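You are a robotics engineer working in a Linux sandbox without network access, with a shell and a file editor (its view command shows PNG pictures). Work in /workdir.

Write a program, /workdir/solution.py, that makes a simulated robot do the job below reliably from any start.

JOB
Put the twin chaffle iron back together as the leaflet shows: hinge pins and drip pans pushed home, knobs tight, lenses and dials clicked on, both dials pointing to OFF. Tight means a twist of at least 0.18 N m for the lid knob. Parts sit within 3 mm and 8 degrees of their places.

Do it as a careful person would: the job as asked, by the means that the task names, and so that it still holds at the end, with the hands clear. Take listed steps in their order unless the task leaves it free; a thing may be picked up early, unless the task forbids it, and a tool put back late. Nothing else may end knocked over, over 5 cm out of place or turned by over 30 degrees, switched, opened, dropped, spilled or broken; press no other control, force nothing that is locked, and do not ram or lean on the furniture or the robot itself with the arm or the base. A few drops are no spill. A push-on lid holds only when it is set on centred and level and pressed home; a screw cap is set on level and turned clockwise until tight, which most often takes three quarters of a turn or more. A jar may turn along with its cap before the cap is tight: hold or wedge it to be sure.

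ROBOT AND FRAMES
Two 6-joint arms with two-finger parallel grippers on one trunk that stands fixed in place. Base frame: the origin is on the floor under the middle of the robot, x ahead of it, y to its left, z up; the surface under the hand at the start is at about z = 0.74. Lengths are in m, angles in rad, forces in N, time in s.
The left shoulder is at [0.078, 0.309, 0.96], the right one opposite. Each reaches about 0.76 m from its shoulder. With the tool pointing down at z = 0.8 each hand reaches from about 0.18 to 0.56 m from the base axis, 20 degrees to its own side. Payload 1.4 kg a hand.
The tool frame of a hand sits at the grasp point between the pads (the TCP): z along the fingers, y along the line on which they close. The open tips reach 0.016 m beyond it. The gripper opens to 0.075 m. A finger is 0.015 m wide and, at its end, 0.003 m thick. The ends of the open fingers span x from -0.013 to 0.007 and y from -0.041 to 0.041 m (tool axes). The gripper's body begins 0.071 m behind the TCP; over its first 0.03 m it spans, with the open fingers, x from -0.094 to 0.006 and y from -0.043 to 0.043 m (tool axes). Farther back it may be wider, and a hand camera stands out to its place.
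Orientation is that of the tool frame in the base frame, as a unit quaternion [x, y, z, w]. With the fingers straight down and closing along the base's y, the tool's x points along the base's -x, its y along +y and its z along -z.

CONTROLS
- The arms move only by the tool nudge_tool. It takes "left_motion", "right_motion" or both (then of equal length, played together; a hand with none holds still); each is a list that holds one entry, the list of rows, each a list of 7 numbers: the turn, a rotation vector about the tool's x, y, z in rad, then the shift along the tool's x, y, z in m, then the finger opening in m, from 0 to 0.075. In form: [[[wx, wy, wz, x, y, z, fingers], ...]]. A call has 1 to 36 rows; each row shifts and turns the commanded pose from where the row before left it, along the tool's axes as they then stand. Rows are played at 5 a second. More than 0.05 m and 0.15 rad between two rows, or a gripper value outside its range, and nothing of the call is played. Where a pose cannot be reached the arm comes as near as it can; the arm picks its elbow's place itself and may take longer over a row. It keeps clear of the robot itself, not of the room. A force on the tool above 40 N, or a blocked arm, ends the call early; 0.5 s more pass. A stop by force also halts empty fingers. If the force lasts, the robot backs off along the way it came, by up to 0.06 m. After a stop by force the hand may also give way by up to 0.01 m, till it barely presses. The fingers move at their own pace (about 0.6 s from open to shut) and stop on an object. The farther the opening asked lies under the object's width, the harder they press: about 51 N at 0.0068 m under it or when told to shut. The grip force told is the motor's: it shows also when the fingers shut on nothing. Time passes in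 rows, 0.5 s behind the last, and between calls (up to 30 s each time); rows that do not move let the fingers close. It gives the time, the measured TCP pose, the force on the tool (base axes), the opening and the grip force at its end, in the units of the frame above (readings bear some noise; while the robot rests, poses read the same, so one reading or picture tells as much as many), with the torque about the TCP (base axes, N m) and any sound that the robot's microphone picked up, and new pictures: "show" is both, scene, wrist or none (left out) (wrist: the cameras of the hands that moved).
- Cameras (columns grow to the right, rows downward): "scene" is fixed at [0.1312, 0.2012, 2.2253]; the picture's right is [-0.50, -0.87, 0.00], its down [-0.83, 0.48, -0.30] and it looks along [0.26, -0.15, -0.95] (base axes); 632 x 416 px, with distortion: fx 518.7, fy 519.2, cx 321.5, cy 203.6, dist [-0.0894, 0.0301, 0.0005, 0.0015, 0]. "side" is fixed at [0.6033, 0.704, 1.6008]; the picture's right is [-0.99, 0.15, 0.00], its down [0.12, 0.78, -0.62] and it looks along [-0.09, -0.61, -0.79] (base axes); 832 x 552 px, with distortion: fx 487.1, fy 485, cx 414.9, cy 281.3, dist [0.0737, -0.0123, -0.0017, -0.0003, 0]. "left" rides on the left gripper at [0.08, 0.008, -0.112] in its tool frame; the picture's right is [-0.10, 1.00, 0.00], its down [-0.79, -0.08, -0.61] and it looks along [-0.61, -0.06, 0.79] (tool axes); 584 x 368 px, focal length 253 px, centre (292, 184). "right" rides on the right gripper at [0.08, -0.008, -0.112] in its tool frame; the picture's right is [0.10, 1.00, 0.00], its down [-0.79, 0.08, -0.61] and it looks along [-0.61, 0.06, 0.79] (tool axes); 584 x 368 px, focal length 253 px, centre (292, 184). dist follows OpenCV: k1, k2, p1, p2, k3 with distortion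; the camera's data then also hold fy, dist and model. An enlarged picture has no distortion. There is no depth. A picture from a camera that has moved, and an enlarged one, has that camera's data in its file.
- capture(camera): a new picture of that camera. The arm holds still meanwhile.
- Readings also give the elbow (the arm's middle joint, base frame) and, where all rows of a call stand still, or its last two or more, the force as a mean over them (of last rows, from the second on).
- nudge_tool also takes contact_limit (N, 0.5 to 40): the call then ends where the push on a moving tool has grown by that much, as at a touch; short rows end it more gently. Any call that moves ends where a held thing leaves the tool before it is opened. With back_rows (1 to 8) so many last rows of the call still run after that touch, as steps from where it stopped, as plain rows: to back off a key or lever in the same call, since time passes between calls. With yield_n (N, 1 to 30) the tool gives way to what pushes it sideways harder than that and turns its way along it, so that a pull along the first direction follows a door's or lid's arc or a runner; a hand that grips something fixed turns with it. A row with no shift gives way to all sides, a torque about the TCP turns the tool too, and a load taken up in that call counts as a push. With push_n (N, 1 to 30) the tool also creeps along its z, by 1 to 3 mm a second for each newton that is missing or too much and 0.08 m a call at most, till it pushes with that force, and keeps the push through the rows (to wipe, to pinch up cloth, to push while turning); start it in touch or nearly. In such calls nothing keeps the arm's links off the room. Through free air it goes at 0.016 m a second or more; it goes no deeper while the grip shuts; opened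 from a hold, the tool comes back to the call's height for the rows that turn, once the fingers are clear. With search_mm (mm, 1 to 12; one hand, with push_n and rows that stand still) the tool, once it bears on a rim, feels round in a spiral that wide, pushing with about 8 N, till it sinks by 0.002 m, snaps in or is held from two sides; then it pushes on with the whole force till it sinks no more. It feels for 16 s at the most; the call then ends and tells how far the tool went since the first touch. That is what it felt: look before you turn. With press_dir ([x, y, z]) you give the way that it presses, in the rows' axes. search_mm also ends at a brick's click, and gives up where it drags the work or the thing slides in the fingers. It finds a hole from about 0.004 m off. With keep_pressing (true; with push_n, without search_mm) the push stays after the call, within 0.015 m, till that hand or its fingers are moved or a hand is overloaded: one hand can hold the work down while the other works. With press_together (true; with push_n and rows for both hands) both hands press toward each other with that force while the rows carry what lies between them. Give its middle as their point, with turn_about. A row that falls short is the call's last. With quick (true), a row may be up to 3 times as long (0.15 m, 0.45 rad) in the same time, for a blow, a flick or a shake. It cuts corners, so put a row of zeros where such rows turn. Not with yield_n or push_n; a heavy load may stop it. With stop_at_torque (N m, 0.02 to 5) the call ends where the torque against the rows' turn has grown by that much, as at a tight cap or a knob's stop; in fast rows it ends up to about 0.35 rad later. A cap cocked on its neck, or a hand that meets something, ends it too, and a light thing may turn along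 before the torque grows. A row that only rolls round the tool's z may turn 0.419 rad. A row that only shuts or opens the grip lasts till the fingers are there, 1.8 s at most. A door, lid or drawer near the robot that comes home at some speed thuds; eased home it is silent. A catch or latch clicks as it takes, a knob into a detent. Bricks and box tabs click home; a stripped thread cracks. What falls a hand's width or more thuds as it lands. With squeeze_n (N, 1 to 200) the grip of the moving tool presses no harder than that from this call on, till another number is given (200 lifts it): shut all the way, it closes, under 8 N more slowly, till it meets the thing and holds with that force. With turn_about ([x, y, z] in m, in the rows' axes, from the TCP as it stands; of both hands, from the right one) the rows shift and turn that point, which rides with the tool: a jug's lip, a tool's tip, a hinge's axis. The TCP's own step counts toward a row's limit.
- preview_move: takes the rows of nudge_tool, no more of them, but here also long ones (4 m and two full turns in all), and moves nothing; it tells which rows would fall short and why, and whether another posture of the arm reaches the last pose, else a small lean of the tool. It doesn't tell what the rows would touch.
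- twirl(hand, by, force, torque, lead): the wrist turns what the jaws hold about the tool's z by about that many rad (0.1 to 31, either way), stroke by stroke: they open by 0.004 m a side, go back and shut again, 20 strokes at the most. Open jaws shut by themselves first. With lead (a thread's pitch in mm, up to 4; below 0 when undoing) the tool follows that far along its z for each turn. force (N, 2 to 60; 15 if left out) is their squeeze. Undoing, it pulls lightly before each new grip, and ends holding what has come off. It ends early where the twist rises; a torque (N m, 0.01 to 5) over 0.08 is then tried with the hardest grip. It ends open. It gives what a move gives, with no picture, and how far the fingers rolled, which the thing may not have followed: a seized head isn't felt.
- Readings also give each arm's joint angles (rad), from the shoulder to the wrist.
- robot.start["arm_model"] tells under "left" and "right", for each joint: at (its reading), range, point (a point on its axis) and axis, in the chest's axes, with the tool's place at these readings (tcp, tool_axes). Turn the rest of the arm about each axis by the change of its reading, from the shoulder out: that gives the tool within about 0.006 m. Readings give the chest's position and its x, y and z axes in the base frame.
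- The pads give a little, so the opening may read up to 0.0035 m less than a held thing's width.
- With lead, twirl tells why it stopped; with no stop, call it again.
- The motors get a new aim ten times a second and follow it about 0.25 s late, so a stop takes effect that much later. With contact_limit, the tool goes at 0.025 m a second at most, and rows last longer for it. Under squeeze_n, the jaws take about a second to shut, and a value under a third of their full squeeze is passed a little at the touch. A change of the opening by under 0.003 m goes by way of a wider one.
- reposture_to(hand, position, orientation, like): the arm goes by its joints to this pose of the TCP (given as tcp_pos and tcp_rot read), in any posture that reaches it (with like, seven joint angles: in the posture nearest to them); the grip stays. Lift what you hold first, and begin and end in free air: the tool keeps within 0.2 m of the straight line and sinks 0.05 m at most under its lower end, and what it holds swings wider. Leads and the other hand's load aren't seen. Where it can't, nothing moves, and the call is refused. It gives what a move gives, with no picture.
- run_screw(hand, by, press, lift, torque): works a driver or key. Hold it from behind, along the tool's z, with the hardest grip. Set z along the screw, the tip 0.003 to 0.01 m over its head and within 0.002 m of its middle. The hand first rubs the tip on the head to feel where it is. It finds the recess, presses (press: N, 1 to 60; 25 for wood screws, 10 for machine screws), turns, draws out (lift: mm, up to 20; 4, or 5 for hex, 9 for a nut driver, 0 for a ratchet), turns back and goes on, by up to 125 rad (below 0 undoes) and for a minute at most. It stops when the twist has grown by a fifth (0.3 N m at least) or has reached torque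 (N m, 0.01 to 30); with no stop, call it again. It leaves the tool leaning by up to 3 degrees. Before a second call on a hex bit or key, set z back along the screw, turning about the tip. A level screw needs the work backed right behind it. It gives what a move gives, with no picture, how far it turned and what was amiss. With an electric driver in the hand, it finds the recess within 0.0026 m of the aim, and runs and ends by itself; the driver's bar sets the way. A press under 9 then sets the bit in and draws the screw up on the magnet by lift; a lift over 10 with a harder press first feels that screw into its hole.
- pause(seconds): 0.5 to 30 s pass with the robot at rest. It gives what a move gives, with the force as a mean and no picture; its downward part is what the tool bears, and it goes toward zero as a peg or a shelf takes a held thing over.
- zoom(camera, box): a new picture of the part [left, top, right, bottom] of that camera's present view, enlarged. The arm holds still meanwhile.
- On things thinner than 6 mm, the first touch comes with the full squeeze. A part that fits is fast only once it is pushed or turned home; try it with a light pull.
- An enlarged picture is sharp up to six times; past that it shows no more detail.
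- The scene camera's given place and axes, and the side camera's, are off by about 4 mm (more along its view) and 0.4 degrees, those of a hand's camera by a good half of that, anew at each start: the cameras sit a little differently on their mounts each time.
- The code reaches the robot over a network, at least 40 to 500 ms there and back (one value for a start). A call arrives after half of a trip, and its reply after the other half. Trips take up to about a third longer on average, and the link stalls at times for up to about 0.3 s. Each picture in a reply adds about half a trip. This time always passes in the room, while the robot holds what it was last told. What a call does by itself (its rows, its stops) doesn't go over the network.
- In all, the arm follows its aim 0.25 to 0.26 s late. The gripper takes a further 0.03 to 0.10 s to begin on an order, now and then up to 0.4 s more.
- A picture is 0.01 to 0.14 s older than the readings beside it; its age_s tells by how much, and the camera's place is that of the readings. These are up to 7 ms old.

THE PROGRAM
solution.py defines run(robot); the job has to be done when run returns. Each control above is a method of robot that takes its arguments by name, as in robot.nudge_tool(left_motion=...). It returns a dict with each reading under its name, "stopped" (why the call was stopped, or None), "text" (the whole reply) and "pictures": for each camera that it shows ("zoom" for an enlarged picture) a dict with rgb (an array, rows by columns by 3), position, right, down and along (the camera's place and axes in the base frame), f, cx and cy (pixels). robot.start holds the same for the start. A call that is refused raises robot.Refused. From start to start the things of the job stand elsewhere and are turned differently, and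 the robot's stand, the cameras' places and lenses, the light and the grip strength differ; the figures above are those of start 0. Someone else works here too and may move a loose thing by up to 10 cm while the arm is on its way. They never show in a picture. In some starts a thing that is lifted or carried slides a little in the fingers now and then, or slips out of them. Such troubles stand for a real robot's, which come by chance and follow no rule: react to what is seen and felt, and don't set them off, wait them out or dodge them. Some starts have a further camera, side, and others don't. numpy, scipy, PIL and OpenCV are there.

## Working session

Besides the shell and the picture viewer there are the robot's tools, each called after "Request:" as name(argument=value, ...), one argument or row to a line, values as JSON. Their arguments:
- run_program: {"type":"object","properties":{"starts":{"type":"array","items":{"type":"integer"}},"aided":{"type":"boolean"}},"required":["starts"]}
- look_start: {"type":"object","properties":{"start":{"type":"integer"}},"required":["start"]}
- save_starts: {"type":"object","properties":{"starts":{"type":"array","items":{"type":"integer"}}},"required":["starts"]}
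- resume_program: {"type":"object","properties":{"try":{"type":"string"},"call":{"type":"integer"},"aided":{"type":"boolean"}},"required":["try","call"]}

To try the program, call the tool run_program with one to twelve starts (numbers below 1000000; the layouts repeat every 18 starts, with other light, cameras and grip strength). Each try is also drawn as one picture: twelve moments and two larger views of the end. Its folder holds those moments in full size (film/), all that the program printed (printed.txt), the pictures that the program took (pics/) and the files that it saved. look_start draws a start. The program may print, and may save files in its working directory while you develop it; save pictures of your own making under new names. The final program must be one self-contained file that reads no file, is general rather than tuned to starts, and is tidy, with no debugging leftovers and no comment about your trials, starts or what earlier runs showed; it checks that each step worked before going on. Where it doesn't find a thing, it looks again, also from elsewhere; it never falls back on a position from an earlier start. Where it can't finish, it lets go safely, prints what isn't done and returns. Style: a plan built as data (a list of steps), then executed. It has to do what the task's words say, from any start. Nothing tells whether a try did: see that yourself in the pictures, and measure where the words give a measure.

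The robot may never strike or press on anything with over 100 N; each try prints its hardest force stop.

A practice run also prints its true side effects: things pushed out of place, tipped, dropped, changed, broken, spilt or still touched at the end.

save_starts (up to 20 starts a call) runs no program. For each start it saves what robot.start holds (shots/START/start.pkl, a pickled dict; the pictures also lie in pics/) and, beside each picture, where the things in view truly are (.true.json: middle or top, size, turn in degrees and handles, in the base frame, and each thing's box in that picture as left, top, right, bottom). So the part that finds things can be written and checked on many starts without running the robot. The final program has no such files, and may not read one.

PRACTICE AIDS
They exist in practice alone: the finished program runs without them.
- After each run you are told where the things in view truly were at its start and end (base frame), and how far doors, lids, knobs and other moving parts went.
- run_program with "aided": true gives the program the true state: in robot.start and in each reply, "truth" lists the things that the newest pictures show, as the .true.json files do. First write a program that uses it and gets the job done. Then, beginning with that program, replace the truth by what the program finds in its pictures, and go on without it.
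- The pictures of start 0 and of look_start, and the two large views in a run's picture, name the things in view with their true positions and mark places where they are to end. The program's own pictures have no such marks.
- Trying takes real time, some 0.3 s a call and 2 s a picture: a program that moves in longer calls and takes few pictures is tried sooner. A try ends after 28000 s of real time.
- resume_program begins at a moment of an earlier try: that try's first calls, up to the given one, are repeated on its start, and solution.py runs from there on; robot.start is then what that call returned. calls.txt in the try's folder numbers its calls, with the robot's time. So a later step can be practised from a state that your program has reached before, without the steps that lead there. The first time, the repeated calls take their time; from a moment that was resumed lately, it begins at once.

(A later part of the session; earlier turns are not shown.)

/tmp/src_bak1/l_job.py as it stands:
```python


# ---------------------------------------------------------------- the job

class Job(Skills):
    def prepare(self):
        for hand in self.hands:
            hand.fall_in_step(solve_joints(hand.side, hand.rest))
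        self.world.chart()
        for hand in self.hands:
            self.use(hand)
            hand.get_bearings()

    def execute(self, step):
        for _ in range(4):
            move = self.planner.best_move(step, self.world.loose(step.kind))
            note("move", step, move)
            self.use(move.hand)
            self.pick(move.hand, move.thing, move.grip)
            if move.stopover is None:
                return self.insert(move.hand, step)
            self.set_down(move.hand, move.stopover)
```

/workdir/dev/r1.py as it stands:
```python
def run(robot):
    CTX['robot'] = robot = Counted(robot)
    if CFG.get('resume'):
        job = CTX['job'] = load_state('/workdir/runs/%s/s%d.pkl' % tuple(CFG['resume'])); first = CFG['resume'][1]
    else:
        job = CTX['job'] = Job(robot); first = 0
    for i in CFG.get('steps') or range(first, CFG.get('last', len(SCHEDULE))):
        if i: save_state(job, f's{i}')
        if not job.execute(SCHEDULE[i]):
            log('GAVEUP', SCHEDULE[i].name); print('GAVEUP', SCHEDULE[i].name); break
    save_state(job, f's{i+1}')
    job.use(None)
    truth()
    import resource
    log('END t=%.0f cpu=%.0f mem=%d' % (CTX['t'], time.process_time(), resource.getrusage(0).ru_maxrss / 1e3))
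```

Request:
run_program(
  starts=[1,4,6,7,8,9,10,13],
  aided=true,
)

```text
start 1: the program ran to its end; ended at 2070 s after 943 calls; force stops 0; side effects: none; picture: runs/031_start1/film.png
truly, at the start (base frame, m): twin chaffle iron base middle [0.596, -0.064, 0.781], turned -86.0 degrees; heating ring middle [0.344, 0.214, 0.744], turned -134.0 degrees; lower waffle plate middle [0.562, 0.164, 0.748], turned -91.0 degrees; upper waffle plate middle [0.371, 0.357, 0.764], turned 48.0 degrees; teal iron lid middle [0.714, 0.356, 0.755], turned -17.0 degrees; hinge pin middle [0.499, 0.35, 0.748], turned 89.0 degrees; drip pan middle [0.711, 0.164, 0.75], turned -171.0 degrees; heating ring middle [0.386, 0.037, 0.744], turned 180.0 degrees; lower waffle plate middle [0.57, -0.311, 0.748], turned -70.0 degrees; upper waffle plate middle [0.402, -0.532, 0.764], turned -160.0 degrees; yellow iron lid middle [0.719, -0.538, 0.755], turned 152.0 degrees; hinge pin middle [0.566, -0.484, 0.748], turned -106.0 degrees; drip pan middle [0.739, -0.312, 0.75], turned 79.0 degrees; lid knob middle [0.367, 0.132, 0.75], turned 175.0 degrees; heat dial middle [0.351, -0.153, 0.749], turned 111.0 degrees; lamp lens middle [0.321, -0.013, 0.747], turned 111.0 degrees
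truly, at the end (base frame, m): twin chaffle iron base middle [0.596, -0.064, 0.781], turned -86.0 degrees; heating ring middle [0.615, -0.137, 0.778], turned -179.0 degrees; lower waffle plate middle [0.587, 0.009, 0.792], turned -85.0 degrees; upper waffle plate middle [0.618, 0.011, 0.82], turned -86.0 degrees; teal iron lid middle [0.62, 0.011, 0.817], turned -86.0 degrees; hinge pin middle [0.681, 0.026, 0.811], turned -86.0 degrees; drip pan middle [0.503, 0.003, 0.76], turned -86.0 degrees; heating ring middle [0.604, 0.011, 0.778], turned 134.0 degrees; lower waffle plate middle [0.599, -0.139, 0.792], turned -85.0 degrees; upper waffle plate middle [0.625, -0.136, 0.82], turned -86.0 degrees; yellow iron lid middle [0.629, -0.136, 0.817], turned -85.0 degrees; hinge pin middle [0.693, -0.14, 0.811], turned 94.0 degrees; drip pan middle [0.514, -0.143, 0.76], turned -86.0 degrees; lid knob middle [0.608, 0.01, 0.843], turned 102.0 degrees; heat dial middle [0.524, -0.19, 0.783], turned -84.0 degrees; lamp lens middle [0.512, -0.043, 0.781], turned 27.0 degrees

start 4: the program ran to its end; ended at 2176 s after 1139 calls; force stops 0; side effects: ti dial1 is still touched; picture: runs/031_start4/film.png
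truly, at the start (base frame, m): twin chaffle iron base middle [0.579, -0.065, 0.781], turned 177.0 degrees; heating ring middle [0.488, 0.098, 0.744], turned -174.0 degrees; lower waffle plate middle [0.488, 0.21, 0.748], turned -91.0 degrees; upper waffle plate middle [0.396, 0.437, 0.764], turned 91.0 degrees; teal iron lid middle [0.566, 0.389, 0.755], turned 109.0 degrees; hinge pin middle [0.694, 0.333, 0.748], turned 126.0 degrees; drip pan middle [0.657, 0.171, 0.75], turned -174.0 degrees; heating ring middle [0.371, -0.093, 0.744], turned 94.0 degrees; lower waffle plate middle [0.487, -0.272, 0.748], turned -82.0 degrees; upper waffle plate middle [0.383, -0.437, 0.764], turned -6.0 degrees; yellow iron lid middle [0.598, -0.476, 0.755], turned 175.0 degrees; hinge pin middle [0.524, -0.366, 0.748], turned 7.0 degrees; drip pan middle [0.651, -0.277, 0.75], turned -154.0 degrees; lid knob middle [0.364, -0.161, 0.75], turned 119.0 degrees; heat dial middle [0.325, 0.168, 0.749], turned -5.0 degrees; lamp lens middle [0.293, -0.011, 0.747], turned -118.0 degrees
truly, at the end (base frame, m): twin chaffle iron base middle [0.573, -0.066, 0.781], turned 177.0 degrees; heating ring middle [0.498, -0.077, 0.778], turned -156.0 degrees; lower waffle plate middle [0.499, -0.057, 0.792], turned 177.0 degrees; teal iron lid middle [0.65, -0.097, 0.817], turned 173.0 degrees; hinge pin middle [0.485, -0.151, 0.811], turned -3.0 degrees; drip pan middle [0.657, 0.171, 0.75], turned -174.0 degrees; heating ring middle [0.647, -0.084, 0.778], turned 23.0 degrees; lower waffle plate middle [0.646, -0.065, 0.792], turned 176.0 degrees; upper waffle plate middle [0.651, -0.093, 0.82], turned 172.0 degrees; yellow iron lid middle [0.498, -0.088, 0.817], turned 177.0 degrees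; hinge pin middle [0.651, -0.16, 0.811], turned 177.0 degrees; drip pan middle [0.651, -0.277, 0.75], turned -154.0 degrees; lid knob middle [0.498, -0.075, 0.843], turned 40.0 degrees; heat dial middle [0.325, 0.168, 0.749], turned -5.0 degrees; lamp lens middle [0.605, 0.014, 0.781], turned -47.0 degrees; lid knob middle [0.652, -0.083, 0.843], turned -25.0 degrees
GAVEUP fit the heat dial (left)

start 6: the program ran to its end; ended at 2171 s after 943 calls; force stops 0; side effects: none; picture: runs/031_start6/film.png
truly, at the start (base frame, m): twin chaffle iron base middle [0.529, -0.057, 0.781], turned -91.0 degrees; heating ring middle [0.272, 0.257, 0.744], turned 79.0 degrees; lower waffle plate middle [0.411, 0.182, 0.748], turned -69.0 degrees; upper waffle plate middle [0.326, 0.384, 0.764], turned 89.0 degrees; teal iron lid middle [0.525, 0.4, 0.755], turned -17.0 degrees; hinge pin middle [0.544, 0.232, 0.748], turned 141.0 degrees; drip pan middle [0.641, 0.228, 0.75], turned 4.0 degrees; heating ring middle [0.315, -0.121, 0.744], turned 77.0 degrees; lower waffle plate middle [0.435, -0.289, 0.748], turned -89.0 degrees; upper waffle plate middle [0.28, -0.506, 0.764], turned -77.0 degrees; yellow iron lid middle [0.572, -0.49, 0.755], turned -82.0 degrees; hinge pin middle [0.349, -0.395, 0.748], turned -123.0 degrees; drip pan middle [0.617, -0.362, 0.75], turned 75.0 degrees; lid knob middle [0.294, 0.008, 0.75], turned 179.0 degrees; heat dial middle [0.236, -0.038, 0.749], turned 162.0 degrees; lamp lens middle [0.304, -0.219, 0.747], turned -93.0 degrees
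truly, at the end (base frame, m): twin chaffle iron base middle [0.529, -0.057, 0.781], turned -91.0 degrees; heating ring middle [0.541, -0.132, 0.778], turned 23.0 degrees; lower waffle plate middle [0.526, 0.016, 0.792], turned -92.0 degrees; upper waffle plate middle [0.556, 0.016, 0.82], turned -90.0 degrees; teal iron lid middle [0.558, 0.016, 0.817], turned -90.0 degrees; drip pan middle [0.443, 0.021, 0.76], turned -91.0 degrees; heating ring middle [0.546, 0.016, 0.778], turned 145.0 degrees; lower waffle plate middle [0.523, -0.132, 0.792], turned -92.0 degrees; upper waffle plate middle [0.552, -0.13, 0.82], turned -92.0 degrees; yellow iron lid middle [0.555, -0.131, 0.817], turned -91.0 degrees; hinge pin middle [0.616, -0.142, 0.811], turned 88.0 degrees; drip pan middle [0.439, -0.128, 0.76], turned -91.0 degrees; lid knob middle [0.542, -0.13, 0.843], turned 82.0 degrees; heat dial middle [0.444, -0.175, 0.783], turned -92.0 degrees; lamp lens middle [0.448, -0.027, 0.781], turned -30.0 degrees; lid knob middle [0.546, 0.016, 0.843], turned 129.0 degrees

start 7: the program ran to its end; ended at 2228 s after 939 calls; force stops 0; side effects: none; picture: runs/031_start7/film.png
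truly, at the start (base frame, m): twin chaffle iron base middle [0.534, -0.122, 0.781], turned -90.0 degrees; heating ring middle [0.35, -0.087, 0.744], turned -9.0 degrees; lower waffle plate middle [0.377, 0.125, 0.748], turned -117.0 degrees; upper waffle plate middle [0.379, 0.31, 0.764], turned -119.0 degrees; teal iron lid middle [0.554, 0.239, 0.755], turned -92.0 degrees; hinge pin middle [0.687, 0.021, 0.748], turned 0.0 degrees; drip pan middle [0.797, 0.203, 0.75], turned 169.0 degrees; heating ring middle [0.348, -0.177, 0.744], turned -110.0 degrees; lower waffle plate middle [0.446, -0.356, 0.748], turned -77.0 degrees; upper waffle plate middle [0.369, -0.529, 0.764], turned 18.0 degrees; yellow iron lid middle [0.556, -0.525, 0.755], turned -82.0 degrees; hinge pin middle [0.618, -0.329, 0.748], turned -140.0 degrees; drip pan middle [0.706, -0.502, 0.75], turned -89.0 degrees; lid knob middle [0.274, -0.201, 0.75], turned -47.0 degrees; heat dial middle [0.624, 0.126, 0.749], turned -52.0 degrees; lamp lens middle [0.288, -0.039, 0.747], turned -43.0 degrees
truly, at the end (base frame, m): twin chaffle iron base middle [0.472, -0.177, 0.781], turned -89.0 degrees; heating ring middle [0.486, -0.103, 0.778], turned -77.0 degrees; lower waffle plate middle [0.469, -0.252, 0.792], turned -90.0 degrees; upper waffle plate middle [0.494, -0.103, 0.82], turned -89.0 degrees; teal iron lid middle [0.499, -0.102, 0.817], turned -89.0 degrees; hinge pin middle [0.562, -0.093, 0.811], turned -90.0 degrees; drip pan middle [0.385, -0.252, 0.76], turned -89.0 degrees; heating ring middle [0.488, -0.251, 0.778], turned -164.0 degrees; lower waffle plate middle [0.467, -0.102, 0.792], turned -88.0 degrees; upper waffle plate middle [0.498, -0.251, 0.82], turned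 -89.0 degrees; yellow iron lid middle [0.501, -0.251, 0.817], turned -88.0 degrees; hinge pin middle [0.563, -0.258, 0.811], turned 91.0 degrees; drip pan middle [0.383, -0.103, 0.76], turned -89.0 degrees; lid knob middle [0.488, -0.251, 0.843], turned -158.0 degrees; heat dial middle [0.392, -0.298, 0.783], turned -89.0 degrees; lamp lens middle [0.39, -0.15, 0.781], turned -13.0 degrees

start 8: the program ran to its end; ended at 1996 s after 927 calls; force stops 0; side effects: none; picture: runs/031_start8/film.png
truly, at the start (base frame, m): twin chaffle iron base middle [0.471, -0.171, 0.781], turned -176.0 degrees; heating ring middle [0.218, 0.042, 0.744], turned -95.0 degrees; lower waffle plate middle [0.376, 0.121, 0.748], turned -89.0 degrees; upper waffle plate middle [0.325, 0.378, 0.764], turned -149.0 degrees; teal iron lid middle [0.699, 0.222, 0.755], turned -115.0 degrees; hinge pin middle [0.366, 0.233, 0.748], turned -60.0 degrees; drip pan middle [0.454, 0.002, 0.75], turned -103.0 degrees; heating ring middle [0.211, -0.313, 0.744], turned 135.0 degrees; lower waffle plate middle [0.35, -0.386, 0.748], turned -92.0 degrees; upper waffle plate middle [0.338, -0.592, 0.764], turned 175.0 degrees; yellow iron lid middle [0.571, -0.5, 0.755], turned -86.0 degrees; hinge pin middle [0.616, -0.356, 0.748], turned -9.0 degrees; drip pan middle [0.502, -0.362, 0.75], turned -156.0 degrees; lid knob middle [0.232, 0.214, 0.75], turned 53.0 degrees; heat dial middle [0.21, -0.059, 0.749], turned -61.0 degrees; lamp lens middle [0.218, -0.189, 0.747], turned 26.0 degrees
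truly, at the end (base frame, m): twin chaffle iron base middle [0.471, -0.171, 0.781], turned -176.0 degrees; heating ring middle [0.397, -0.191, 0.778], turned 41.0 degrees; lower waffle plate middle [0.397, -0.171, 0.792], turned -175.0 degrees; upper waffle plate middle [0.399, -0.2, 0.82], turned -176.0 degrees; teal iron lid middle [0.547, -0.194, 0.817], turned -175.0 degrees; hinge pin middle [0.395, -0.266, 0.811], turned 4.0 degrees; drip pan middle [0.538, -0.078, 0.76], turned -176.0 degrees; heating ring middle [0.545, -0.179, 0.778], turned 15.0 degrees; lower waffle plate middle [0.544, -0.162, 0.792], turned -175.0 degrees; upper waffle plate middle [0.546, -0.191, 0.82], turned -175.0 degrees; yellow iron lid middle [0.399, -0.204, 0.817], turned -175.0 degrees; hinge pin middle [0.56, -0.256, 0.811], turned -176.0 degrees; drip pan middle [0.39, -0.089, 0.76], turned -176.0 degrees; lid knob middle [0.399, -0.19, 0.843], turned -12.0 degrees; heat dial middle [0.345, -0.098, 0.783], turned -175.0 degrees; lamp lens middle [0.437, -0.091, 0.781], turned -170.0 degrees

start 9: the program ran to its end; ended at 2245 s after 1140 calls; force stops 0; side effects: none; picture: runs/031_start9/film.png
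truly, at the start (base frame, m): twin chaffle iron base middle [0.526, -0.011, 0.781], turned -91.0 degrees; heating ring middle [0.334, 0.239, 0.744], turned -164.0 degrees; lower waffle plate middle [0.482, 0.237, 0.748], turned -78.0 degrees; upper waffle plate middle [0.384, 0.446, 0.764], turned 0.0 degrees; teal iron lid middle [0.527, 0.423, 0.755], turned -9.0 degrees; hinge pin middle [0.737, 0.243, 0.748], turned 48.0 degrees; drip pan middle [0.726, 0.352, 0.75], turned -163.0 degrees; heating ring middle [0.37, -0.267, 0.744], turned -73.0 degrees; lower waffle plate middle [0.504, -0.263, 0.748], turned -93.0 degrees; upper waffle plate middle [0.357, -0.481, 0.764], turned -12.0 degrees; yellow iron lid middle [0.581, -0.417, 0.755], turned -98.0 degrees; hinge pin middle [0.671, -0.104, 0.748], turned -89.0 degrees; drip pan middle [0.745, -0.324, 0.75], turned 155.0 degrees; lid knob middle [0.312, 0.333, 0.75], turned 144.0 degrees; heat dial middle [0.374, -0.025, 0.749], turned 173.0 degrees; lamp lens middle [0.297, -0.124, 0.747], turned -83.0 degrees
truly, at the end (base frame, m): twin chaffle iron base middle [0.51, 0.095, 0.781], turned -96.0 degrees; heating ring middle [0.532, 0.166, 0.778], turned -117.0 degrees; lower waffle plate middle [0.514, 0.168, 0.792], turned -96.0 degrees; upper waffle plate middle [0.543, 0.166, 0.82], turned -95.0 degrees; teal iron lid middle [0.545, 0.166, 0.817], turned -95.0 degrees; hinge pin middle [0.591, 0.003, 0.811], turned 83.0 degrees; drip pan middle [0.431, 0.178, 0.76], turned -96.0 degrees; heating ring middle [0.518, 0.02, 0.778], turned 6.0 degrees; lower waffle plate middle [0.498, 0.021, 0.792], turned -96.0 degrees; upper waffle plate middle [0.527, 0.017, 0.82], turned -95.0 degrees; yellow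 iron lid middle [0.531, 0.018, 0.817], turned -95.0 degrees; hinge pin middle [0.608, 0.17, 0.811], turned -96.0 degrees; drip pan middle [0.415, 0.03, 0.76], turned -96.0 degrees; lid knob middle [0.533, 0.167, 0.843], turned -169.0 degrees; heat dial middle [0.416, -0.016, 0.783], turned -95.0 degrees; lamp lens middle [0.432, 0.131, 0.781], turned 138.0 degrees

start 10: the program ran to its end; ended at 2395 s after 1219 calls; force stops 0; side effects: none; picture: runs/031_start10/film.png
truly, at the start (base frame, m): twin chaffle iron base middle [0.534, -0.12, 0.781], turned -90.0 degrees; heating ring middle [0.31, 0.195, 0.744], turned 54.0 degrees; lower waffle plate middle [0.462, 0.156, 0.748], turned -83.0 degrees; upper waffle plate middle [0.353, 0.324, 0.764], turned -169.0 degrees; teal iron lid middle [0.577, 0.351, 0.755], turned -105.0 degrees; hinge pin middle [0.386, 0.033, 0.748], turned -56.0 degrees; drip pan middle [0.674, 0.152, 0.75], turned 120.0 degrees; heating ring middle [0.291, -0.363, 0.744], turned 82.0 degrees; lower waffle plate middle [0.531, -0.378, 0.748], turned -89.0 degrees; upper waffle plate middle [0.391, -0.521, 0.764], turned 16.0 degrees; yellow iron lid middle [0.64, -0.568, 0.755], turned -5.0 degrees; hinge pin middle [0.692, -0.134, 0.748], turned 46.0 degrees; drip pan middle [0.678, -0.355, 0.75], turned -102.0 degrees; lid knob middle [0.362, -0.052, 0.75], turned -129.0 degrees; heat dial middle [0.315, 0.006, 0.749], turned 56.0 degrees; lamp lens middle [0.432, -0.362, 0.747], turned -83.0 degrees
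truly, at the end (base frame, m): twin chaffle iron base middle [0.48, -0.066, 0.781], turned -93.0 degrees; heating ring middle [0.499, 0.008, 0.778], turned -11.0 degrees; lower waffle plate middle [0.481, 0.008, 0.792], turned -93.0 degrees; upper waffle plate middle [0.508, 0.008, 0.82], turned -94.0 degrees; teal iron lid middle [0.511, 0.007, 0.817], turned -93.0 degrees; hinge pin middle [0.575, 0.013, 0.811], turned -93.0 degrees; drip pan middle [0.389, -0.135, 0.76], turned -93.0 degrees; heating ring middle [0.492, -0.14, 0.778], turned -104.0 degrees; lower waffle plate middle [0.473, -0.139, 0.792], turned -93.0 degrees; upper waffle plate middle [0.5, -0.141, 0.82], turned -93.0 degrees; yellow iron lid middle [0.504, -0.141, 0.817], turned -93.0 degrees; hinge pin middle [0.566, -0.153, 0.811], turned 87.0 degrees; drip pan middle [0.396, 0.013, 0.76], turned -93.0 degrees; lid knob middle [0.499, 0.008, 0.843], turned 154.0 degrees; heat dial middle [0.404, 0.058, 0.783], turned -95.0 degrees; lamp lens middle [0.397, -0.09, 0.781], turned -36.0 degrees

start 13: the program ran to its end; ended at 254 s after 158 calls; force stops 0; side effects: none; picture: runs/031_start13/film.png
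truly, at the start (base frame, m): twin chaffle iron base middle [0.527, 0.068, 0.781], turned -89.0 degrees; heating ring middle [0.361, 0.255, 0.744], turned 178.0 degrees; lower waffle plate middle [0.544, 0.337, 0.748], turned -5.0 degrees; upper waffle plate middle [0.312, 0.531, 0.764], turned 2.0 degrees; teal iron lid middle [0.518, 0.522, 0.755], turned -153.0 degrees; hinge pin middle [0.767, 0.393, 0.748], turned -89.0 degrees; drip pan middle [0.693, 0.268, 0.75], turned -177.0 degrees; heating ring middle [0.366, -0.124, 0.744], turned 177.0 degrees; lower waffle plate middle [0.571, -0.162, 0.748], turned -84.0 degrees; upper waffle plate middle [0.417, -0.397, 0.764], turned -11.0 degrees; yellow iron lid middle [0.561, -0.399, 0.755], turned -2.0 degrees; hinge pin middle [0.688, -0.001, 0.748], turned 140.0 degrees; drip pan middle [0.724, -0.256, 0.75], turned 136.0 degrees; lid knob middle [0.369, -0.041, 0.75], turned 69.0 degrees; heat dial middle [0.328, 0.174, 0.749], turned -158.0 degrees; lamp lens middle [0.386, 0.423, 0.747], turned -170.0 degrees
truly, at the end (base frame, m): twin chaffle iron base middle [0.527, 0.068, 0.781], turned -89.0 degrees; heating ring middle [0.54, 0.142, 0.778], turned -80.0 degrees; lower waffle plate middle [0.544, 0.337, 0.748], turned -5.0 degrees; upper waffle plate middle [0.312, 0.531, 0.764], turned 2.0 degrees; teal iron lid middle [0.518, 0.522, 0.755], turned -153.0 degrees; hinge pin middle [0.767, 0.393, 0.748], turned -89.0 degrees; drip pan middle [0.693, 0.268, 0.75], turned -177.0 degrees; heating ring middle [0.532, -0.016, 0.785], turned -138.0 degrees; lower waffle plate middle [0.571, -0.162, 0.748], turned -84.0 degrees; upper waffle plate middle [0.417, -0.397, 0.764], turned -11.0 degrees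; yellow iron lid middle [0.561, -0.399, 0.755], turned -2.0 degrees; hinge pin middle [0.688, -0.001, 0.748], turned 140.0 degrees; drip pan middle [0.724, -0.256, 0.75], turned 136.0 degrees; lid knob middle [0.369, -0.041, 0.75], turned 69.0 degrees; heat dial middle [0.328, 0.174, 0.749], turned -158.0 degrees; lamp lens middle [0.386, 0.423, 0.747], turned -170.0 degrees
GAVEUP fit the heating ring (right)
```

```bash
cd /workdir; ls runs | tail -12; tail -5 /tmp/mon.log; for s in 4 13; do echo == $s; grep -E "SETBACK|FAULT|LOST|GAVEUP|TRUTH|wide|END" runs/031_start$s/log.txt | cut -c1-220 | head -60; done
```

```text
030_start0
030_start2
030_start3
030_start5
031_start1
031_start10
031_start13
031_start4
031_start6
031_start7
031_start8
031_start9
23:52:33 524 3462 load 0.14 n=5
23:54:33 526 3460 load 0.35 n=5
23:56:33 356 3630 load 0.06 n=2
23:58:33 361 3625 load 0.11 n=1
00:00:33 282 3704 load 0.01 n=1
== 4
  TRUTH-ODD twin chaffle iron base [0.579, -0.065, 0.781] yaw 177.0 tilt 0
  TRUTH-ODD heating ring [0.505, -0.076, 0.778] yaw -156.0 tilt 0
  TRUTH-ODD lower waffle plate [0.488, 0.21, 0.748] yaw -91.0 tilt 0
  TRUTH-ODD upper waffle plate [0.396, 0.437, 0.764] yaw 91.0 tilt 0
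  TRUTH-ODD teal iron lid [0.566, 0.389, 0.755] yaw 109.0 tilt 0
  TRUTH-ODD hinge pin [0.694, 0.333, 0.748] yaw 126.0 tilt 0
  TRUTH-ODD drip pan [0.657, 0.171, 0.75] yaw -174.0 tilt 0
  TRUTH-ODD heating ring [0.653, -0.083, 0.778] yaw 22.0 tilt 0
  TRUTH-ODD lower waffle plate [0.487, -0.272, 0.748] yaw -82.0 tilt 0
  TRUTH-ODD upper waffle plate [0.383, -0.437, 0.764] yaw -6.0 tilt 0
  TRUTH-ODD yellow iron lid [0.598, -0.476, 0.755] yaw 175.0 tilt 0
  TRUTH-ODD hinge pin [0.524, -0.366, 0.748] yaw 7.0 tilt 0
  TRUTH-ODD drip pan [0.651, -0.277, 0.75] yaw -154.0 tilt 0
  TRUTH-ODD lid knob [0.364, -0.161, 0.75] yaw 119.0 tilt 0
  TRUTH-ODD heat dial [0.325, 0.168, 0.749] yaw -5.0 tilt 0
  TRUTH-ODD lamp lens [0.293, -0.011, 0.747] yaw -118.0 tilt 0
  TRUTH-ODD twin chaffle iron base [0.573, -0.066, 0.781] yaw 177.0 tilt 0
  TRUTH-ODD heating ring [0.498, -0.077, 0.778] yaw -156.0 tilt 0
  TRUTH-ODD lower waffle plate [0.488, 0.21, 0.748] yaw -91.0 tilt 0
  TRUTH-ODD upper waffle plate [0.396, 0.437, 0.764] yaw 91.0 tilt 0
  TRUTH-ODD teal iron lid [0.566, 0.389, 0.755] yaw 109.0 tilt 0
  TRUTH-ODD hinge pin [0.694, 0.333, 0.748] yaw 126.0 tilt 0
  TRUTH-ODD drip pan [0.657, 0.171, 0.75] yaw -174.0 tilt 0
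  TRUTH-ODD heating ring [0.647, -0.084, 0.778] yaw 23.0 tilt 0
  TRUTH-ODD lower waffle plate [0.487, -0.272, 0.748] yaw -82.0 tilt 0
  TRUTH-ODD upper waffle plate [0.383, -0.437, 0.764] yaw -6.0 tilt 0
  TRUTH-ODD yellow iron lid [0.598, -0.476, 0.755] yaw 175.0 tilt 0
  TRUTH-ODD hinge pin [0.524, -0.366, 0.748] yaw 7.0 tilt 0
  TRUTH-ODD drip pan [0.651, -0.277, 0.75] yaw -154.0 tilt 0
  TRUTH-ODD lid knob [0.364, -0.161, 0.75] yaw 119.0 tilt 0
  TRUTH-ODD heat dial [0.325, 0.168, 0.749] yaw -5.0 tilt 0
  TRUTH-ODD lamp lens [0.293, -0.011, 0.747] yaw -118.0 tilt 0
  SETBACK fit the lower plate (left) the lower plate is not where it was t=290 call=142
  TRUTH-ODD twin chaffle iron base [0.573, -0.066, 0.781] yaw 177.0 tilt 0
  TRUTH-ODD heating ring [0.498, -0.077, 0.778] yaw -156.0 tilt 0
  TRUTH-ODD lower waffle plate [0.51, 0.116, 0.748] yaw -88.0 tilt 0
  TRUTH-ODD upper waffle plate [0.396, 0.437, 0.764] yaw 91.0 tilt 0
  TRUTH-ODD teal iron lid [0.566, 0.389, 0.755] yaw 109.0 tilt 0
  TRUTH-ODD hinge pin [0.694, 0.333, 0.748] yaw 126.0 tilt 0
  TRUTH-ODD drip pan [0.657, 0.171, 0.75] yaw -174.0 tilt 0
  TRUTH-ODD heating ring [0.647, -0.084, 0.778] yaw 23.0 tilt 0
  TRUTH-ODD lower waffle plate [0.487, -0.272, 0.748] yaw -82.0 tilt 0
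  TRUTH-ODD upper waffle plate [0.383, -0.437, 0.764] yaw -6.0 tilt 0
  TRUTH-ODD yellow iron lid [0.598, -0.476, 0.755] yaw 175.0 tilt 0
  TRUTH-ODD hinge pin [0.524, -0.366, 0.748] yaw 7.0 tilt 0
  TRUTH-ODD drip pan [0.651, -0.277, 0.75] yaw -154.0 tilt 0
  TRUTH-ODD lid knob [0.364, -0.161, 0.75] yaw 119.0 tilt 0
  TRUTH-ODD heat dial [0.325, 0.168, 0.749] yaw -5.0 tilt 0
  TRUTH-ODD lamp lens [0.293, -0.011, 0.747] yaw -118.0 tilt 0
  FAULT teal lid (left) aside t=1250 call=635
  FAULT yellow lid (right) aside t=1498 call=747
  SETBACK fit the heat dial (left) the heat dial (left) cannot be put in from this grip t=1669 call=851
  TRUTH-ODD twin chaffle iron base [0.573, -0.066, 0.781] yaw 177.0 tilt 0
  TRUTH-ODD heating ring [0.498, -0.077, 0.778] yaw -156.0 tilt 0
  TRUTH-ODD lower waffle plate [0.499, -0.057, 0.792] yaw 177.0 tilt 0
  TRUTH-ODD upper waffle plate [0.497, -0.085, 0.82] yaw 177.0 tilt 0
  TRUTH-ODD teal iron lid [0.65, -0.097, 0.817] yaw 173.0 tilt 0
  TRUTH-ODD hinge pin [0.485, -0.151, 0.811] yaw -3.0 tilt 9
  TRUTH-ODD drip pan [0.657, 0.171, 0.75] yaw -174.0 tilt 0
  TRUTH-ODD heating ring [0.647, -0.084, 0.778] yaw 23.0 tilt 0
== 13
  SETBACK fit the heating ring (right) the left arm was stopped: stopped in row 18 (left hand): the held thing left the tool; the commanded pose is now the measured one t=175 call=75
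  LOST heating ring [534.1  -7.1 827.3] t=176 call=76
  TRUTH-ODD heating ring [0.532, -0.016, 0.785] yaw -138.0 tilt 14
  TRUTH-ODD lower waffle plate [0.571, -0.162, 0.748] yaw -84.0 tilt 0
  TRUTH-ODD upper waffle plate [0.417, -0.397, 0.764] yaw -11.0 tilt 0
  TRUTH-ODD yellow iron lid [0.561, -0.399, 0.755] yaw -2.0 tilt 0
  TRUTH-ODD drip pan [0.724, -0.256, 0.75] yaw 136.0 tilt 0
  SETBACK fit the heating ring (right) there is no way to bring the heating ring (right) to its seat t=192 call=91
  TRUTH-ODD heating ring [0.532, -0.016, 0.785] yaw -138.0 tilt 14
  TRUTH-ODD lower waffle plate [0.571, -0.162, 0.748] yaw -84.0 tilt 0
  TRUTH-ODD upper waffle plate [0.417, -0.397, 0.764] yaw -11.0 tilt 0
  TRUTH-ODD yellow iron lid [0.561, -0.399, 0.755] yaw -2.0 tilt 0
  TRUTH-ODD drip pan [0.724, -0.256, 0.75] yaw 136.0 tilt 0
  SETBACK fit the heating ring (right) there is no way to bring the heating ring (right) to its seat t=192 call=102
  TRUTH-ODD heating ring [0.532, -0.016, 0.785] yaw -138.0 tilt 14
  TRUTH-ODD lower waffle plate [0.571, -0.162, 0.748] yaw -84.0 tilt 0
  TRUTH-ODD upper waffle plate [0.417, -0.397, 0.764] yaw -11.0 tilt 0
  TRUTH-ODD yellow iron lid [0.561, -0.399, 0.755] yaw -2.0 tilt 0
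  TRUTH-ODD drip pan [0.724, -0.256, 0.75] yaw 136.0 tilt 0
  SETBACK fit the heating ring (right) there is no way to bring the heating ring (right) to its seat t=192 call=113
  TRUTH-ODD heating ring [0.532, -0.016, 0.785] yaw -138.0 tilt 14
  TRUTH-ODD lower waffle plate [0.571, -0.162, 0.748] yaw -84.0 tilt 0
  TRUTH-ODD upper waffle plate [0.417, -0.397, 0.764] yaw -11.0 tilt 0
  TRUTH-ODD yellow iron lid [0.561, -0.399, 0.755] yaw -2.0 tilt 0
  TRUTH-ODD drip pan [0.724, -0.256, 0.75] yaw 136.0 tilt 0
  SETBACK fit the heating ring (right) there is no way to bring the heating ring (right) to its seat t=192 call=124
  TRUTH-ODD heating ring [0.532, -0.016, 0.785] yaw -138.0 tilt 14
  TRUTH-ODD lower waffle plate [0.571, -0.162, 0.748] yaw -84.0 tilt 0
  TRUTH-ODD upper waffle plate [0.417, -0.397, 0.764] yaw -11.0 tilt 0
  TRUTH-ODD yellow iron lid [0.561, -0.399, 0.755] yaw -2.0 tilt 0
  TRUTH-ODD drip pan [0.724, -0.256, 0.75] yaw 136.0 tilt 0
  SETBACK fit the heating ring (right) there is no way to bring the heating ring (right) to its seat t=192 call=135
  TRUTH-ODD heating ring [0.532, -0.016, 0.785] yaw -138.0 tilt 14
  TRUTH-ODD lower waffle plate [0.571, -0.162, 0.748] yaw -84.0 tilt 0
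  TRUTH-ODD upper waffle plate [0.417, -0.397, 0.764] yaw -11.0 tilt 0
  TRUTH-ODD yellow iron lid [0.561, -0.399, 0.755] yaw -2.0 tilt 0
  TRUTH-ODD drip pan [0.724, -0.256, 0.75] yaw 136.0 tilt 0
  SETBACK fit the heating ring (right) there is no way to bring the heating ring (right) to its seat t=192 call=146
  TRUTH-ODD heating ring [0.532, -0.016, 0.785] yaw -138.0 tilt 14
  TRUTH-ODD lower waffle plate [0.571, -0.162, 0.748] yaw -84.0 tilt 0
  TRUTH-ODD upper waffle plate [0.417, -0.397, 0.764] yaw -11.0 tilt 0
  TRUTH-ODD yellow iron lid [0.561, -0.399, 0.755] yaw -2.0 tilt 0
  TRUTH-ODD drip pan [0.724, -0.256, 0.75] yaw 136.0 tilt 0
  SETBACK fit the heating ring (right) there is no way to bring the heating ring (right) to its seat t=192 call=157
GAVEUP fit the heating ring (right)
  TRUTH [0.527, 0.068] heating ring(-74,14,38|9,0) heating ring(84,4,45|-49,14)
END t=192 cpu=66 mem=209
```

```bash
cd /workdir; wc -l src/*.py dev/hooks.py dev/r1.py; cat src/l_job.py
```

```text
   217 src/a_geom.py
   134 src/b_shape_core.py
   202 src/c_fit.py
   107 src/d_map.py
   219 src/e_arm.py
   250 src/f_parts.py
    81 src/f_steps.py
    82 src/g_find.py
   190 src/h_world.py
   169 src/i_hand.py
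   329 src/j_planner.py
   353 src/k_skills.py
   195 src/l_job.py
   100 dev/hooks.py
    15 dev/r1.py
  2643 total


# ---------------------------------------------------------------- the job

class Job(Skills):
    """Executes the tasks of the schedule. Each tells whether it is done; if not, or after a setback, it is tried anew."""
    TRIES = 8

    def execute(self, task):
        upset = False
        for _ in range(self.TRIES):
            try:
                if upset:
                    self.recover()
                upset = False
                if task.action(self, *task.arguments):
                    self.planner.shunned.clear()
                    return True
            except (Setback, self.world.robot.Refused) as why:
                note("SETBACK", task.name, why)
                self.planner.shunned += [hand.pose for hand in self.hands if not hand.parked]
                upset = True
        return False

    def prepare(self):
        for hand in self.hands:
            hand.fall_in_step(solve_joints(hand.side, hand.rest))
        self.world.chart()
        for hand in self.hands:
            self.use(hand)
            hand.get_bearings()
        return True

    def look_around(self):
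        self.use(None)
        self.world.survey()
        note("survey", [(t.kind.name, t.pose[:2, 3].round(3).tolist()) for t in self.world.things if not t.step])

    def make_room(self, steps):
        """Slides the base to where the hands reach the seats of these steps and all parts."""
        for _ in range(3):
            move = self.planner.best_slide(steps)
            note("move", "base", move)
            if move is None:
                break
            zone = swept(BASE.shape, self.world.base.pose, move.stopover)
            for thing in self.world.within(zone):
                self.put_aside(thing, zone)
            self.look_around()
            if not self.world.within(zone):
                self.drag(move)
                self.look_around()
                if np.linalg.norm((self.world.base.pose - move.stopover)[:2, 3]) < 0.015:
                    break
        return True

    def put_aside(self, thing, *zones):
        move = self.planner.best_aside(thing, zones)
        note("move", "aside " + thing.kind.name, move)
        if move is None:
            raise Setback(f"the {thing.kind.name} cannot be put aside")
        self.pick(move)
        self.set_down(move.hand, move.stopover)

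    def fit(self, step):
        """Brings a step's part into its seat and makes it fast; tells whether it, and the lid that it goes on, sit well."""
        thing = self.world.part(step)
        if step.on and not (thing and thing.fast):
            if thing is None and not self.fit(step.on):
                return False
            self.world.part(step.on).checked = False
        thing = thing or self.carry(step)
        if step.finish in ("shove", "screw") and not thing.fast:
            getattr(self, step.finish)(thing)
            thing.fast = True
        if step.on and not self.fit(step.on):
            return False
        thing.checked = thing.checked or step.kind in (KNOB, LENS) or self.sits_well(thing)
        return thing.checked

    def review(self, steps):
        """Looks at the parts of these steps from above, and more closely at any that seems amiss."""
        self.use(None)
        for thing in filter(None, map(self.world.part, steps)):
            thing.checked = False
            with contextlib.suppress(Setback):
                thing.checked = self.judge(self.world, thing) == "well"
        return all(self.fit(step) for step in steps)

    def carry(self, step):
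        """Brings a part to the step's seat, by way of stopovers if need be; one that is there already is set in anew."""
        for _ in range(6):
            placed, loose = self.world.part(step), self.world.loose(step.kind)
            in_lane = [thing for thing in self.world.within(self.planner.lane(step)) if thing in loose]
            for thing in in_lane[placed is None:]:
                self.put_aside(thing)
            move = self.planner.best_move(step, [placed] if placed else in_lane[:1] or loose)
            note("move", step, move)
            if move is None:
                break
            if move.dragged:
                self.drag(move)
                self.look_around()
                continue
            self.pick(move)
            if move.stopover is None:
                self.insert(move.hand, step)
                return move.thing
            self.set_down(move.hand, move.stopover)
        raise Setback(f"there is no way to bring the {step} to its seat")

    def sits_well(self, thing):
        """Whether a part is in its seat. If it is not, it is set right, or left to be pushed again."""
        fault, riders = self.inspect(thing), self.world.riders(thing)
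        if fault == "well":
            return True
        note("FAULT", str(thing.step), fault)
        thing.faults += 1
        if thing.kind is DIAL or riders and (fault == "aside" or any(rider.kind is KNOB for rider in riders)):
            self.align(thing)
        elif thing.step.finish == "shove" and thing.faults % 2:
            thing.fast = False
        else:
            for rider in riders:
                self.put_aside(rider)
            self.carry(thing.step)
        return False

    def judge(self, eye, thing):
        """Whether a part sits "well", "aside" or "high"; None if this eye cannot tell."""
        fit, base = self.sight_placed(eye, thing)
        lying = inverse(base @ thing.step.seat) @ fit.pose
        off, tilt = (apply(lying, AXLE) - AXLE) / MM, tilt_of(lying) * (thing.kind is not PIN)
        yaw, doubt = yaw_of(lying) * (thing.kind.repeat > 0), np.sqrt(np.diag(fit.cover)[:2]).max()
        note("offset", thing.kind.name, getattr(eye, "name", "scene"), off * MM, round(tilt / DEG, 1), round(yaw / DEG, 1), round(doubt / MM, 1))
        if doubt > MM:
            return None
        if abs(off[2]) > 2.6 or tilt > 5 * DEG:
            return "high"
        return "aside" if np.linalg.norm(off[:2]) > thing.step.within or abs(yaw) > 4.5 * DEG else "well"

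    def eyes(self, thing):
        """Brings one eye after the other to where it sees a part; a dial's pointer is read by the scene camera."""
        if thing.kind is DIAL:
            self.use(None)
            yield from [self.world] * 2
        yield from [hand for hand in self.hands if np.linalg.norm((hand.pose - thing.pose)[:3, 3]) < 0.16]
        for hand, pose in itertools.islice(self.planner.viewpoints(thing), 3):
            self.use(hand)
            hand.travel(pose, 0.06)
            yield hand

    def inspect(self, thing):
        """The verdict on a part on the base; a fault is confirmed from a second side."""
        step, verdicts = thing.step, []
        for eye in self.eyes(thing):
            with contextlib.suppress(Setback):
                verdicts += filter(None, [self.judge(eye, thing)])
            if "well" in verdicts or len(verdicts) > 1:
                break
        if not verdicts:
            thing.step = step if thing.fast or self.world.riders(thing) else None
            raise Setback(f"the {step} does not show in its place")
        return verdicts[-1]

    def recover(self):
        """Sets down what a hand still holds, clears the hands and looks at the whole table."""
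        for hand in self.hands:
            if hand.load:
                hand.grip(0)
                if hand.width > 8 * MM:
                    self.set_down(hand, self.planner.best_rest(hand))
                else:
                    note("LOST", hand.load.kind.name, hand.load.pose[:3, 3])
                    hand.unload()
            if not hand.parked:
                hand.grip(max(hand.opening, hand.width + PLAY))
                hand.glide(backed(hand.pose, 0.03), 0.006, wrench=self.TOUCH)
        self.look_around()


@dataclass
class Task:
    name: str
    action: callable
    arguments: tuple = ()


SCHEDULE = [
    Task("find the parts", Job.prepare),
    *(Task(f"fit the {step}", Job.fit, (step,)) for step in PLAN[:2]),
    Task("bring the base within reach", Job.make_room, (PLAN[2:],)),
    *(Task(f"fit the {step}", Job.fit, (step,)) for step in PLAN[2:]),
    Task("look the iron over", Job.review, ([step for step in PLAN if step.kind in (TEAL, YELLOW, PIN, DIAL, PAN)],)),
]
```

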